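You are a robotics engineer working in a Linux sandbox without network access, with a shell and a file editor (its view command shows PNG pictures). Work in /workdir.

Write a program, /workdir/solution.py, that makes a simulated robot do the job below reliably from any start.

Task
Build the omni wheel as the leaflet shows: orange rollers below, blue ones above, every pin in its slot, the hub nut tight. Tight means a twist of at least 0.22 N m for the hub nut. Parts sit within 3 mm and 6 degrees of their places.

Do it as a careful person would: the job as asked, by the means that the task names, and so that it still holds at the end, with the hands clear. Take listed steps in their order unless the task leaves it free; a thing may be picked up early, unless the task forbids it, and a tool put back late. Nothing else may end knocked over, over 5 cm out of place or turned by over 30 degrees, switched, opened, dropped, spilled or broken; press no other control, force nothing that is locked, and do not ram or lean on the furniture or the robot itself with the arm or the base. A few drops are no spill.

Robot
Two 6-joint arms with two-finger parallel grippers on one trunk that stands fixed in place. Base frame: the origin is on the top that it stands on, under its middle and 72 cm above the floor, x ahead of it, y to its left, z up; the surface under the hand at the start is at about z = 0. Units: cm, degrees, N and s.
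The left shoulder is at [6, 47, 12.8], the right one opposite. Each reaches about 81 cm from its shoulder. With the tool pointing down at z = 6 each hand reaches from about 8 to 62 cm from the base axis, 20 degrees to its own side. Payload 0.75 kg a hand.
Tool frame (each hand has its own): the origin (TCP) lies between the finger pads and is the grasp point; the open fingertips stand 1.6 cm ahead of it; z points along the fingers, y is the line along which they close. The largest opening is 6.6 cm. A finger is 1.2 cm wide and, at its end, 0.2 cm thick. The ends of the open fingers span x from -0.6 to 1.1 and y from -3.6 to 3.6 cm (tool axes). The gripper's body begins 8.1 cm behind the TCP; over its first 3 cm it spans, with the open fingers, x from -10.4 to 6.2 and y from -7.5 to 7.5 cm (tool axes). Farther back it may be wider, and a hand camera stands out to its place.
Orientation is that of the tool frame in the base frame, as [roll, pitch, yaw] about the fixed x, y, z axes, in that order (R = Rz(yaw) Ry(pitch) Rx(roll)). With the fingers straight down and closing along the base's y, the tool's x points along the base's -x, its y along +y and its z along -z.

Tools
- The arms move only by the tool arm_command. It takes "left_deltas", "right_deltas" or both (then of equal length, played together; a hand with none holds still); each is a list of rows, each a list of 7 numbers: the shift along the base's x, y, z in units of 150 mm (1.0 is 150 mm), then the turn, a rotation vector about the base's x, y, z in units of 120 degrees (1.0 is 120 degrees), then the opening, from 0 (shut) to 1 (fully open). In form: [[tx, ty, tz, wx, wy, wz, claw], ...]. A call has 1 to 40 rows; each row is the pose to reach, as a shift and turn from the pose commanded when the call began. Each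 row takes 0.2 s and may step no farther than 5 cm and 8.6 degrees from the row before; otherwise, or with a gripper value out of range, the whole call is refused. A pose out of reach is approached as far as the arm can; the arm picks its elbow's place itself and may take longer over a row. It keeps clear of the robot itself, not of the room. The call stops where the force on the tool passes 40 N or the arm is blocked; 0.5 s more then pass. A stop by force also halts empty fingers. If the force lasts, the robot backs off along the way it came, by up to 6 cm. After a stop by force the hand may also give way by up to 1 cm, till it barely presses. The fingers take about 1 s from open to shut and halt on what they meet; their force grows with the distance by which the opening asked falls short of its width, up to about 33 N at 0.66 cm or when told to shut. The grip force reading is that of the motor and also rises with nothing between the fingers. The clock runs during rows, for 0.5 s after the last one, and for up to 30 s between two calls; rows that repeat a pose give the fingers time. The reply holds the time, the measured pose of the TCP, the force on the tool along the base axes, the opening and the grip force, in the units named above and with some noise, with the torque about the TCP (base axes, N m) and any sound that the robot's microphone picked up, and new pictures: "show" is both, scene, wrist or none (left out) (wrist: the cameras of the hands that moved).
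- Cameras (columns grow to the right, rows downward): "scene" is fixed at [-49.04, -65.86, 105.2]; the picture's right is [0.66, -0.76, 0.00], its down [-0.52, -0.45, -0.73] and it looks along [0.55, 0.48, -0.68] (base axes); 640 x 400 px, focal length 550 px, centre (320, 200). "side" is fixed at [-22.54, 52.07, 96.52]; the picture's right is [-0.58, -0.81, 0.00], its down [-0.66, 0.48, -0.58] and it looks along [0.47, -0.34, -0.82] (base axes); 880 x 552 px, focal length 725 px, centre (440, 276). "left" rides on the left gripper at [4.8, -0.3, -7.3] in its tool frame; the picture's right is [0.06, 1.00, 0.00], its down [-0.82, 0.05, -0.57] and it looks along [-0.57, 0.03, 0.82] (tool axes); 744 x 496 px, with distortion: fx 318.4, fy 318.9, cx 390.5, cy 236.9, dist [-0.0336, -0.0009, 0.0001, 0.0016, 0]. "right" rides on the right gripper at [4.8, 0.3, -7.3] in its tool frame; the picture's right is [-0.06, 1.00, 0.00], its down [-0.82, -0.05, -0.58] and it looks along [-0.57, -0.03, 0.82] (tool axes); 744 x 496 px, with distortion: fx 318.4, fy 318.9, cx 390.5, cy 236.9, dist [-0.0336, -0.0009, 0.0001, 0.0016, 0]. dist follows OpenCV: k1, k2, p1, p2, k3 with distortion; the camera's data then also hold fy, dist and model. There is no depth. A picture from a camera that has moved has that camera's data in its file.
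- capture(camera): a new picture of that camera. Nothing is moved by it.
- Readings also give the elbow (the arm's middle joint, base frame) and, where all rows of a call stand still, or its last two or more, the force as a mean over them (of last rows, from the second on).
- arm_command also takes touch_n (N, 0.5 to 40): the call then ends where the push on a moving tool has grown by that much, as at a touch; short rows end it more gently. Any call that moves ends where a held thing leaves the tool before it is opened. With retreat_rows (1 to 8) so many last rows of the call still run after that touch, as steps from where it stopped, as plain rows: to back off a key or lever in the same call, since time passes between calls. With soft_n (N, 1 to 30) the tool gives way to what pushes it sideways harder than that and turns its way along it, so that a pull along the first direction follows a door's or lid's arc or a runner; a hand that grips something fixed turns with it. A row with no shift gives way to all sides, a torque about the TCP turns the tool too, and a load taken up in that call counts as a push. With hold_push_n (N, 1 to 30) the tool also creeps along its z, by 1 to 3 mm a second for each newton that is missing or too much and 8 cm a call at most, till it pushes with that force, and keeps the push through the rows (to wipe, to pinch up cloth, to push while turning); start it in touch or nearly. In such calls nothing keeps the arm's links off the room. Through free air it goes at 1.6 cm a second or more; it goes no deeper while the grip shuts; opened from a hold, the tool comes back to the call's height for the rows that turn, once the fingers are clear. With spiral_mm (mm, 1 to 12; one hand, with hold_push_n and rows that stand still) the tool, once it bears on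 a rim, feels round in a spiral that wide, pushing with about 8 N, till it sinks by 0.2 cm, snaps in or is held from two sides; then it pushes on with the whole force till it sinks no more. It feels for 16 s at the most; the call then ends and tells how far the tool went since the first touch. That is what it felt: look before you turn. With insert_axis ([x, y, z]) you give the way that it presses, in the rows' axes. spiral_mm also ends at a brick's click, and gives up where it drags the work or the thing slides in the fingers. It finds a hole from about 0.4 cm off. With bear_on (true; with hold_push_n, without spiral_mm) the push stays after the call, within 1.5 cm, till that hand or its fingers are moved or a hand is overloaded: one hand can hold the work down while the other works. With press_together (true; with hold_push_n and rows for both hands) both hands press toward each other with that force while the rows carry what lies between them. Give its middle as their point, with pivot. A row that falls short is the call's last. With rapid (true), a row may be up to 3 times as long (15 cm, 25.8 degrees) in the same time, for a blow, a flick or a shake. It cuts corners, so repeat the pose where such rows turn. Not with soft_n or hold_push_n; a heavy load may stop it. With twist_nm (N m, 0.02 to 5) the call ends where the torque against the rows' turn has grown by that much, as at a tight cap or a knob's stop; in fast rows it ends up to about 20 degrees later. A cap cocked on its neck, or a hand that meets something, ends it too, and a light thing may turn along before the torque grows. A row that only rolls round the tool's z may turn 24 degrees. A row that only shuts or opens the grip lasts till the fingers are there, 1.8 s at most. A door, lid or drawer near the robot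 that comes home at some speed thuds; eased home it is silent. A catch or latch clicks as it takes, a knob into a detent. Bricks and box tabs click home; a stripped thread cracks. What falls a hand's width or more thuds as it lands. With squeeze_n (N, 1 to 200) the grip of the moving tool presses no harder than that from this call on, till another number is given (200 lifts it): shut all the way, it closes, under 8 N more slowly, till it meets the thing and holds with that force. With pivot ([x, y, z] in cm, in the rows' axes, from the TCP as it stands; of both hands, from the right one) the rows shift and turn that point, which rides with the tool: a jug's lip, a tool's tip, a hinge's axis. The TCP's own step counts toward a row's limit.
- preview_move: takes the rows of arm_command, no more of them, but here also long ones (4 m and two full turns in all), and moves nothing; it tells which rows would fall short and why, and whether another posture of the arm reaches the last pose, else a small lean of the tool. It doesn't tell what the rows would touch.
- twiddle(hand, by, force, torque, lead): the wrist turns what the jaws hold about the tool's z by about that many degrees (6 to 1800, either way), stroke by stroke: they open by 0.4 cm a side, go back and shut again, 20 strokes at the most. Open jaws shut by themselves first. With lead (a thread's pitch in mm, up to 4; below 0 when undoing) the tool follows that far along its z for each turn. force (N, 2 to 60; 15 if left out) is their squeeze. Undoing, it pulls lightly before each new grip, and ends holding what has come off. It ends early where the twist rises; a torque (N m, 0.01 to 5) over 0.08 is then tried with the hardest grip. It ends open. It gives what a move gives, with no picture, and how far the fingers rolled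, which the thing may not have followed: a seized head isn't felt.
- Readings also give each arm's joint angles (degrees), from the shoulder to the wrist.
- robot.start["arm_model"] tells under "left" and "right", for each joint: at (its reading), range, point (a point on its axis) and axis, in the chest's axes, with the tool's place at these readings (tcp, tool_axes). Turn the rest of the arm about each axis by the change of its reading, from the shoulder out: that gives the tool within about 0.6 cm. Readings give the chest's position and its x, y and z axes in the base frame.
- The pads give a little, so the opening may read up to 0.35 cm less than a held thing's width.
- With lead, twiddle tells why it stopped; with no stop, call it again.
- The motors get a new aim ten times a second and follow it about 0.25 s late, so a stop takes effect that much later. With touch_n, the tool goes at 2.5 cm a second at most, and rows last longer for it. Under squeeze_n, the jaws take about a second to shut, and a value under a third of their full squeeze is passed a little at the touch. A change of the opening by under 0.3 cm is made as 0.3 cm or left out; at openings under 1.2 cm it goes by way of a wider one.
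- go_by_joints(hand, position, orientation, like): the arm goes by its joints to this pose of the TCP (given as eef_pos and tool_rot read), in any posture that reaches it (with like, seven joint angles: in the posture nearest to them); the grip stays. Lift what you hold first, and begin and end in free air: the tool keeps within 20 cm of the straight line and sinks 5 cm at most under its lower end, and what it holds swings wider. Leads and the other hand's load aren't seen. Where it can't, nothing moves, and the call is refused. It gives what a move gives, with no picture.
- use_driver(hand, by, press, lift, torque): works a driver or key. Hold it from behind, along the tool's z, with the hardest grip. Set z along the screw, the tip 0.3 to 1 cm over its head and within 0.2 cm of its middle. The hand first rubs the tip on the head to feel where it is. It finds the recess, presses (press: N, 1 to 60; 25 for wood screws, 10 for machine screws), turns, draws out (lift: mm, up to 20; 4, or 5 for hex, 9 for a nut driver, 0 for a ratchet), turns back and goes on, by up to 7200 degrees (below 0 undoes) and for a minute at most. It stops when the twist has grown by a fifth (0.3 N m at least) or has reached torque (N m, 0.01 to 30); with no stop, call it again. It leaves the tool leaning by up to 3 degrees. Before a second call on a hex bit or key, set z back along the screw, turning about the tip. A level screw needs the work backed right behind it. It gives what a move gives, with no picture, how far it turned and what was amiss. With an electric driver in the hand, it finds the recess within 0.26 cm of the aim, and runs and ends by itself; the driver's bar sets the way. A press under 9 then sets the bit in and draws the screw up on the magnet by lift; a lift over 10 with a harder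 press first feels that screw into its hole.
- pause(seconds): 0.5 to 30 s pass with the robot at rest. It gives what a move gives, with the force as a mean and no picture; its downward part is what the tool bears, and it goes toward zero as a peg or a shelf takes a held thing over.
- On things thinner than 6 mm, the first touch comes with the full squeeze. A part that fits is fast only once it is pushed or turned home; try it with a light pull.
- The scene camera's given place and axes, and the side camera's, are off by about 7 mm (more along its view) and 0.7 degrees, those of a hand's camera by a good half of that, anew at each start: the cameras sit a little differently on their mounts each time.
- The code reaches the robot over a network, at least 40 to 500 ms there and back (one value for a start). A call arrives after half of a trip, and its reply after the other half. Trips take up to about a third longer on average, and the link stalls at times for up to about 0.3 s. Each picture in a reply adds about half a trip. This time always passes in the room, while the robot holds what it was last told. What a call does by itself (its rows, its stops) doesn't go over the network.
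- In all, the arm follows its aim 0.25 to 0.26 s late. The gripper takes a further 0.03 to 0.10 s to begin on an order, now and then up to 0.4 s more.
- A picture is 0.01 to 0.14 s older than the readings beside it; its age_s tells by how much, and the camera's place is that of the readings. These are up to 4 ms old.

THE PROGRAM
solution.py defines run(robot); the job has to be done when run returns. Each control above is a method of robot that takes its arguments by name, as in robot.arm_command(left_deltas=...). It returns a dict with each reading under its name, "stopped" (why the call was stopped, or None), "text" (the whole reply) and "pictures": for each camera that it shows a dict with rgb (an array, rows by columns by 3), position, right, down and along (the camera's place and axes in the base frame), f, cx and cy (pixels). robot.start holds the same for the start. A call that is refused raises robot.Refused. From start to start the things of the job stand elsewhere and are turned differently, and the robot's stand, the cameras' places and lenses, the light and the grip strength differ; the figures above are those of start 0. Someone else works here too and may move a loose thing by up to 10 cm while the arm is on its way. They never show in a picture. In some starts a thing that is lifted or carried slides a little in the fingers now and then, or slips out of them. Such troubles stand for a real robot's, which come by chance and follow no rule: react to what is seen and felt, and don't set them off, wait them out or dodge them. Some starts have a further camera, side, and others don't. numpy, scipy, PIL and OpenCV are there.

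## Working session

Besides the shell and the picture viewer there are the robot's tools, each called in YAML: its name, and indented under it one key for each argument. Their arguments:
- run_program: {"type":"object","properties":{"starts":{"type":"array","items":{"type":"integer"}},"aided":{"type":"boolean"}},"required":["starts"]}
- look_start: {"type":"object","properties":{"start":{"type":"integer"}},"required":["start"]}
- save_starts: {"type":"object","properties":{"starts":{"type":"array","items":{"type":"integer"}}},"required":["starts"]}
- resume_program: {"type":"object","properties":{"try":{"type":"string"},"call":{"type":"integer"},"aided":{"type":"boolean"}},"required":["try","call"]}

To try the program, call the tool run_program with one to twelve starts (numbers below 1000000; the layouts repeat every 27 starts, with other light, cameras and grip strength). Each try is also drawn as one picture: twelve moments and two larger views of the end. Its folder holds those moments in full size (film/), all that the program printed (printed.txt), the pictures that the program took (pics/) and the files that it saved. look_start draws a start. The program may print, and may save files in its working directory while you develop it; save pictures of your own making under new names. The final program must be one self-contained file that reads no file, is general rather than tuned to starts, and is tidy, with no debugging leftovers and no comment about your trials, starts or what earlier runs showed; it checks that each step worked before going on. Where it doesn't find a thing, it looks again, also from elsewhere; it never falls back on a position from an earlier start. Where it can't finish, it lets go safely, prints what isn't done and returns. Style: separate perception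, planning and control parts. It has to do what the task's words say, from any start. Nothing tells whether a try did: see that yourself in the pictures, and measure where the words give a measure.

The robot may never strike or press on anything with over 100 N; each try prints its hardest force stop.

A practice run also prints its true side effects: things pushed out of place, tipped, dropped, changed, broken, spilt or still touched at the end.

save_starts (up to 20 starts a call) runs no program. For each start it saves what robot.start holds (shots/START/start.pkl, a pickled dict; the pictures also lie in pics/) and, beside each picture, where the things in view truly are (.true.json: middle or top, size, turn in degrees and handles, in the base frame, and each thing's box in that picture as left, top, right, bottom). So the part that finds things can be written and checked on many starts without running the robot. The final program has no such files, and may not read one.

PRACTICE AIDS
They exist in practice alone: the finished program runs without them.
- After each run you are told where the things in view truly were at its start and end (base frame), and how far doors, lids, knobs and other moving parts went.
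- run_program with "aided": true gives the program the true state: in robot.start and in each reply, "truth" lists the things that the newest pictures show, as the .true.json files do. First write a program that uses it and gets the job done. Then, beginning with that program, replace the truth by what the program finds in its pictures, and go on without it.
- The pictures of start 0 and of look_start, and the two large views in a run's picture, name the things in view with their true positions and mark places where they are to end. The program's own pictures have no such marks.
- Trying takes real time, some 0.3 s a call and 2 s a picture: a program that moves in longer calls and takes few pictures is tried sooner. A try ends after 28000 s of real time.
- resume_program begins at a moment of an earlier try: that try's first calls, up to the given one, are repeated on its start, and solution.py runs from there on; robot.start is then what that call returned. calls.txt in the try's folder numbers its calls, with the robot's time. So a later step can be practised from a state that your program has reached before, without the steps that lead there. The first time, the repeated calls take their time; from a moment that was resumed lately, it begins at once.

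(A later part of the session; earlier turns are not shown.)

resume_program:
  try: "016_start21"
  call: 334
  aided: true

```text
start 21: the program ran to its end; ended at 912 s after 116 calls; force stops 0; side effects: omni nut is still touched; picture: runs/019_start21/film.png
truly, at the start (base frame, cm): wheel hub middle [31.8, -4.6, 4.0], turned -94.0 degrees; middle plate middle [38.3, 40.4, 2.2], turned 115.0 degrees; cover plate middle [25.7, -47.1, 1.1], turned -100.0 degrees; roller middle [12.0, -2.8, 1.1], turned 120.0 degrees; roller middle [46.9, -4.0, 1.1], turned -170.0 degrees; roller middle [47.5, 10.1, 1.1], turned -112.0 degrees; roller middle [12.8, 25.5, 1.1], turned 22.0 degrees; roller middle [6.4, 8.3, 1.1], turned -176.0 degrees; roller middle [41.6, 28.0, 1.1], turned 88.0 degrees; roller middle [12.5, -13.3, 1.1], turned -53.0 degrees; roller middle [20.0, -20.2, 1.1], turned -79.0 degrees; roller middle [47.6, -25.9, 1.1], turned -79.0 degrees; roller middle [53.6, -50.3, 1.1], turned 31.0 degrees; roller middle [46.5, -9.9, 1.1], turned -170.0 degrees; roller middle [40.6, -33.7, 1.1], turned 174.0 degrees; hub nut middle [46.3, -18.0, 0.8], turned 9.0 degrees
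truly, at the end (base frame, cm): wheel hub middle [31.7, -4.0, 4.0], turned -112.0 degrees; middle plate middle [31.8, -4.0, 3.9], turned 68.0 degrees; cover plate middle [31.8, -4.0, 5.3], turned -112.0 degrees; roller middle [29.9, -8.8, 1.5], turned 159.0 degrees; roller middle [35.0, -8.0, 1.5], turned -142.0 degrees; roller middle [28.5, 0.0, 1.5], turned -142.0 degrees; roller middle [33.6, 0.8, 1.5], turned -22.0 degrees; roller middle [26.6, -4.8, 1.5], turned -82.0 degrees; roller middle [36.8, -3.3, 1.5], turned 98.0 degrees; roller middle [32.6, -9.0, 4.0], turned 8.0 degrees; roller middle [31.0, 1.1, 4.0], turned -172.0 degrees; roller middle [36.5, -5.8, 4.0], turned -112.0 degrees; roller middle [27.0, -2.1, 4.0], turned 68.0 degrees; roller middle [35.8, -0.8, 4.0], turned 129.0 degrees; roller middle [27.8, -7.2, 4.0], turned 128.0 degrees; hub nut middle [31.7, -4.0, 7.2], turned -35.0 degrees
 Fz 4.2 Mz 0.44 open 3.84 ["right joints allow a turn about the tool's z of: [160.0, -180.0]"]
887 354 tight 3 tcp [-0.13  0.09  1.97] spin 6.0 Fz 3.6 Mz 0.44 open 3.84 ["right joints allow a turn about the tool's z of: [160.0, -180.0]"]
889 357 tight 3 tcp [-0.13  0.1   1.97] spin 7.1 Fz 6.1 Mz 0.46 open 3.84 ["right joints allow a turn about the tool's z of: [160.0, -180.0]"]
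    truth [('hub nut', [31.7, -4.0, 7.2], -33.0), ('wheel hub', [31.7, -4.0, 4.0], -111.0)]
891 361 tight 8 tcp [-0.14  0.11  1.99] spin 7.5 Fz 11.8 Mz 0.71 open 3.84 ["right joints allow a turn about the tool's z of: [160.0, -180.0]"]
893 364 tight 8 tcp [-0.14  0.1   1.99] spin 7.7 Fz 9.6 Mz 0.72 open 3.84 ["right joints allow a turn about the tool's z of: [160.0, -180.0]"]
894 366 tight 8 tcp [-0.14  0.11  1.96] spin 8.0 Fz 12.8 Mz 0.69 open 3.84 ["right joints allow a turn about the tool's z of: [160.0, -180.0]"]
896 369 tight 8 tcp [-0.13  0.12  1.98] spin 8.3 Fz 12.9 Mz 0.68 open 3.84 ["right joints allow a turn about the tool's z of: [160.0, -180.0]"]
    truth [('hub nut', [31.7, -4.0, 7.2], -34.0), ('wheel hub', [31.7, -4.0, 4.0], -112.0)]
898 373 tight 14 tcp [-0.15  0.1   1.95] spin 9.0 Fz 14.2 Mz 0.65 open 3.84 ["right joints allow a turn about the tool's z of: [160.0, -180.0]"]
900 376 tight 14 tcp [-0.15  0.1   1.94] spin 9.6 Fz 11.3 Mz 0.68 open 3.84 ["right joints allow a turn about the tool's z of: [160.0, -180.0]"]
902 379 tight 14 tcp [-0.15  0.1   1.93] spin 10.2 Fz 12.5 Mz 0.64 open 3.84 ["right joints allow a turn about the tool's z of: [160.0, -180.0]"]
903 382 tight 14 tcp [-0.16  0.08  1.92] spin 10.5 Fz 12.7 Mz 0.74 open 3.84 ["right joints allow a turn about the tool's z of: [160.0, -180.0]"]
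    truth [('hub nut', [31.7, -4.0, 7.2], -34.0), ('wheel hub', [31.7, -4.0, 4.0], -112.0)]
905 387 tight 20 tcp [-0.16  0.09  1.9 ] spin 10.8 Fz 17.1 Mz 0.72 open 3.84 ["right joints allow a turn about the tool's z of: [160.0, -180.0]"]
907 390 tight 20 tcp [-0.16  0.09  1.9 ] spin 11.1 Fz 24.1 Mz 0.76 open 3.84 ["right joints allow a turn about the tool's z of: [160.0, -190.0]"]
909 394 tight 20 tcp [-0.16  0.09  1.9 ] spin 11.3 Fz 22.0 Mz 0.75 open 3.84 ["right joints allow a turn about the tool's z of: [160.0, -190.0]"]
911 397 tight 20 tcp [-0.16  0.08  1.9 ] spin 11.5 Fz 25.4 Mz 0.71 open 3.84 ["right joints allow a turn about the tool's z of: [160.0, -190.0]"]
    truth [('hub nut', [31.7, -4.0, 7.2], -35.0), ('wheel hub', [31.7, -4.0, 4.0], -112.0)]
real 399
```

```bash
cd /workdir && sed 's/\["right joints allow[^]]*\]"//' runs/019_start21/printed.txt | cut -c1-200
```

```text
696 5 down tcp [-0.02  0.02  3.12] spin -11.1 Fz 2.8 Mz 0.02 open 3.84 ]
701 22 stroke tcp [-0.05 -0.03  3.02] spin 154.4 Fz 6.6 Mz 0.01 open 3.88 ]
708 31 back tcp [-0.02  0.    2.72] spin -154.1 Fz -2.6 Mz -0.04 open 5.36 ]
    truth [('hub nut', [32.2, -4.4, 8.0], -158.0), ('wheel hub', [32.2, -4.4, 4.0], -92.0)]
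[341 709]    #0 wheel cover  sup 0.66 n 309 moved [ 0.02 -0.01 -0.06 -0.35 -0.25 -0.3 ]
[341 709]    #1 refit hub nu sup 0.61 n 168 moved [-0.08 -0.02  0.09 -0.94 -0.   -0.  ]
    nut [-0.06 -0.04  0.77 -0.19 -0.52]
711 33 settled tcp [ 0.06 -0.01  2.95] spin -154.3 Fz -2.8 Mz -0.01 open 5.36 ]
720 59 stroke tcp [0.06 0.07 2.78] spin 154.4 Fz 5.2 Mz 0.03 open 3.92 ]
727 68 back tcp [0.06 0.13 2.77] spin -154.3 Fz 1.4 Mz -0.02 open 5.4 ]
    truth [('hub nut', [32.2, -4.4, 7.9], -106.0), ('wheel hub', [32.2, -4.4, 4.0], -92.0)]
[350 728]    #2 wheel cover  sup 0.67 n 320 moved [-0.01  0.03  0.04 -0.13  0.02  0.13]
[350 728]    #3 refit hub nu sup 0.58 n 167 moved [ 0.03  0.05  0.06  0.46  0.27 -0.  ]
    nut [-0.06 -0.02  0.65  0.07 -0.01]
730 70 settled tcp [ 0.07 -0.07  3.17] spin -154.2 Fz -2.6 Mz 0.03 open 5.4 ]
737 91 stroke tcp [0.03 0.17 3.04] spin 154.5 Fz 8.7 Mz 0.04 open 3.88 ]
744 100 back tcp [-0.    0.11  2.96] spin -154.3 Fz 1.0 Mz -0.01 open 5.36 ]
    truth [('hub nut', [32.1, -4.3, 7.8], -55.0), ('wheel hub', [32.1, -4.3, 4.0], -93.0)]
[359 744]    #4 wheel cover  sup 0.70 n 323 moved [ 0.    0.12 -0.   -0.03  0.   -1.07]
[359 744]    #5 refit hub nu sup 0.54 n 167 moved [0.08 0.07 0.03 0.01 0.04 0.  ]
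    nut [-0.05 -0.04  0.56  0.08  0.02]
753 125 stroke tcp [0.01 0.08 2.78] spin 154.4 Fz 5.9 Mz 0.07 open 3.8 ]
760 135 back tcp [0.02 0.1  2.66] spin -154.3 Fz 2.1 Mz 0.02 open 5.4 ]
    truth [('hub nut', [32.1, -4.3, 7.6], -3.0), ('wheel hub', [32.1, -4.3, 4.0], -93.0)]
[367 760]    #6 wheel cover  sup 0.69 n 313 moved [ 0.01  0.03  0.01  0.07 -0.15 -0.33]
[367 760]    #7 refit hub nu sup 0.58 n 167 moved [ 0.03  0.02  0.01 -0.47  0.07  0.  ]
    nut [-0.05 -0.03  0.42 -0.36 -0.12]
768 158 stroke tcp [0.04 0.1  2.47] spin 154.7 Fz 4.6 Mz 0.05 open 3.88 ]
775 167 back tcp [-0.05  0.14  2.34] spin -154.2 Fz -1.1 Mz 0.0 open 5.36 ]
    truth [('hub nut', [32.1, -4.2, 7.5], 49.0), ('wheel hub', [32.1, -4.2, 4.0], -93.0)]
[375 776]    #8 wheel cover  sup 0.68 n 320 moved [ 0.    0.03 -0.02  0.03  0.09 -0.02]
[375 776]    #9 refit hub nu sup 0.59 n 167 moved [ 0.03  0.07 -0.06  2.09 -0.63  0.  ]
    nut [-0.09  0.01  0.26  1.5   0.87]
780 171 settled tcp [ 0.03 -0.04  2.63] spin -154.3 Fz -2.3 Mz -0.01 open 5.36 ]
788 195 stroke tcp [0.1  0.36 2.58] spin 154.0 Fz 5.2 Mz 0.01 open 3.92 ]
795 205 back tcp [0.12 0.15 2.54] spin -154.5 Fz 2.2 Mz -0.01 open 5.4 ]
    truth [('hub nut', [32.0, -4.0, 7.4], 100.0), ('wheel hub', [32.0, -4.0, 4.0], -95.0)]
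[385 795]    #10 wheel cover  sup 0.70 n 359 moved [ 0.08  0.22  0.01  0.02 -0.07 -1.74]
[385 795]    #11 refit hub nu sup 0.55 n 167 moved [ 0.2   0.15 -0.07  0.88 -0.2  -0.  ]
    nut [-0.14  0.05  0.05  2.18  1.51]
803 235 stroke tcp [0.01 0.06 2.33] spin 154.5 Fz 7.3 Mz 0.02 open 3.84 ]
810 246 back tcp [0.06 0.13 2.21] spin -154.3 Fz 0.2 Mz 0.0 open 5.36 ]
    truth [('hub nut', [32.1, -4.0, 7.2], 150.0), ('wheel hub', [32.1, -4.0, 4.0], -95.0)]
[393 811]    #12 wheel cover  sup 0.70 n 327 moved [-0.02  0.01 -0.    0.16  0.05  0.14]
[393 811]    #13 refit hub nu sup 0.52 n 168 moved [ 0.01 -0.08  0.11 -2.42  1.05 -0.07]
    nut [-0.05 -0.01  0.03 -0.38  0.36]
820 276 stroke tcp [-0.07  0.29  2.09] spin 153.1 Fz 3.8 Mz 0.43 open 3.84 ]
827 282 back tcp [0.08 0.18 2.04] spin -154.3 Fz 1.6 Mz -0.02 open 5.44 ]
    truth [('hub nut', [31.9, -3.9, 7.2], -150.0), ('wheel hub', [31.9, -3.9, 4.0], 130.0)]
[401 828]    #14 wheel cover  sup 0.24 n 359 moved [-0.2   0.17  0.04  0.02 -0.19  2.21]
[401 828]    #15 refit hub nu sup 0.56 n 142 moved [0.09 0.26 0.03 1.01 0.25 0.01]
    nut [-0.18  0.24 -0.07  0.11  1.29]
830 285 settled tcp [ 0.05 -0.07  2.07] spin -154.2 Fz 0.8 Mz 0.0 open 5.44 ]
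839 300 stroke tcp [-0.16  0.29  2.02] spin 152.7 Fz 1.1 Mz 0.2 open 3.8 ]
846 306 back tcp [0.08 0.13 2.09] spin -154.3 Fz 1.5 Mz 0.0 open 5.4 ]
    truth [('hub nut', [31.8, -3.8, 7.2], -90.0), ('wheel hub', [31.8, -3.8, 4.0], -169.0)]
[410 846]    #16 wheel cover  sup 0.26 n 370 moved [-0.18  0.23  0.03  0.43 -0.22  2.23]
[410 846]    #17 refit hub nu sup 0.59 n 126 moved [ 0.1   0.07  0.16  0.4  -2.38  0.  ]
    nut [-0.17  0.36 -0.04  2.15 -0.01]
849 308 settled tcp [0.11 0.05 2.34] spin -154.3 Fz 1.4 Mz 0.05 open 5.4 ]
856 321 stroke tcp [-0.12  0.31  2.22] spin 153.0 Fz 6.9 Mz 0.46 open 3.84 ]
863 327 back tcp [0.04 0.17 2.12] spin -154.4 Fz 0.7 Mz 0.02 open 5.44 ]
    truth [('hub nut', [31.8, -4.0, 7.2], -29.0), ('wheel hub', [31.8, -4.0, 4.0], -108.0)]
[419 864]    #18 wheel cover  sup 0.23 n 355 moved [-0.21  0.06  0.03  0.12 -0.1   2.11]
[419 864]    #19 refit hub nu sup 0.61 n 125 moved [-0.16 -0.19  0.21 -2.18  0.31  0.04]
    nut [-0.14  0.1   0.03  0.46 -1.42]
866 329 settled tcp [-0.02 -0.11  2.42] spin -154.4 Fz -2.9 Mz 0.02 open 5.44 ]
    truth [('hub nut', [31.8, -4.1, 7.2], -29.0), ('wheel hub', [31.8, -4.1, 4.0], -108.0)]
869 336 relaxed tcp [-0.06  0.04  2.44] spin -154.2 Fz -0.1 Mz -0.04 open 3.84 ]
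871 338 open tcp [-0.04  0.08  2.44] spin -154.2 Fz 0.0 Mz 0.02 open 5.44 ]
872 339 up tcp [0.   0.2  3.93] spin -154.0 Fz 0.4 Mz 0.03 open 5.44 ]
    truth [('hub nut', [31.8, -4.0, 7.2], -29.0), ('wheel hub', [31.8, -4.0, 4.0], -108.0)]
[427 876]    #20 wheel cover  sup 0.22 n 355 moved [ 0.03  0.03 -0.26  0.29  0.11  1.02]
[427 876]    #21 refind cover  sup 0.58 n 455 moved [ -0.21   0.04   0.02  -0.09   0.76 -12.24]
[427 876]    #22 refit hub nu sup 0.57 n 132 moved [-0.01  0.13 -0.11  3.51 -0.91 -0.02]
    nut [-0.08  0.12 -0.11  3.45  0.56]
883 346 gripped tcp [-0.04  0.01  2.02] spin 2.6 Fz 0.3 Mz 0.03 open 3.8 ]
884 348 tight 3 tcp [-0.09  0.06  1.99] spin 3.9 Fz 4.0 Mz 0.43 open 3.8 ]
886 351 tight 3 tcp [-0.11  0.07  1.98] spin 5.2 Fz 4.2 Mz 0.44 open 3.84 ]
887 354 tight 3 tcp [-0.13  0.09  1.97] spin 6.0 Fz 3.6 Mz 0.44 open 3.84 ]
889 357 tight 3 tcp [-0.13  0.1   1.97] spin 7.1 Fz 6.1 Mz 0.46 open 3.84 ]
    truth [('hub nut', [31.7, -4.0, 7.2], -33.0), ('wheel hub', [31.7, -4.0, 4.0], -111.0)]
891 361 tight 8 tcp [-0.14  0.11  1.99] spin 7.5 Fz 11.8 Mz 0.71 open 3.84 ]
893 364 tight 8 tcp [-0.14  0.1   1.99] spin 7.7 Fz 9.6 Mz 0.72 open 3.84 ]
894 366 tight 8 tcp [-0.14  0.11  1.96] spin 8.0 Fz 12.8 Mz 0.69 open 3.84 ]
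896 369 tight 8 tcp [-0.13  0.12  1.98] spin 8.3 Fz 12.9 Mz 0.68 open 3.84 ]
    truth [('hub nut', [31.7, -4.0, 7.2], -34.0), ('wheel hub', [31.7, -4.0, 4.0], -112.0)]
898 373 tight 14 tcp [-0.15  0.1   1.95] spin 9.0 Fz 14.2 Mz 0.65 open 3.84 ]
900 376 tight 14 tcp [-0.15  0.1   1.94] spin 9.6 Fz 11.3 Mz 0.68 open 3.84 ]
902 379 tight 14 tcp [-0.15  0.1   1.93] spin 10.2 Fz 12.5 Mz 0.64 open 3.84 ]
903 382 tight 14 tcp [-0.16  0.08  1.92] spin 10.5 Fz 12.7 Mz 0.74 open 3.84 ]
    truth [('hub nut', [31.7, -4.0, 7.2], -34.0), ('wheel hub', [31.7, -4.0, 4.0], -112.0)]
905 387 tight 20 tcp [-0.16  0.09  1.9 ] spin 10.8 Fz 17.1 Mz 0.72 open 3.84 ]
907 390 tight 20 tcp [-0.16  0.09  1.9 ] spin 11.1 Fz 24.1 Mz 0.76 open 3.84 ]
909 394 tight 20 tcp [-0.16  0.09  1.9 ] spin 11.3 Fz 22.0 Mz 0.75 open 3.84 ]
911 397 tight 20 tcp [-0.16  0.08  1.9 ] spin 11.5 Fz 25.4 Mz 0.71 open 3.84 ]
    truth [('hub nut', [31.7, -4.0, 7.2], -35.0), ('wheel hub', [31.7, -4.0, 4.0], -112.0)]
real 399
```

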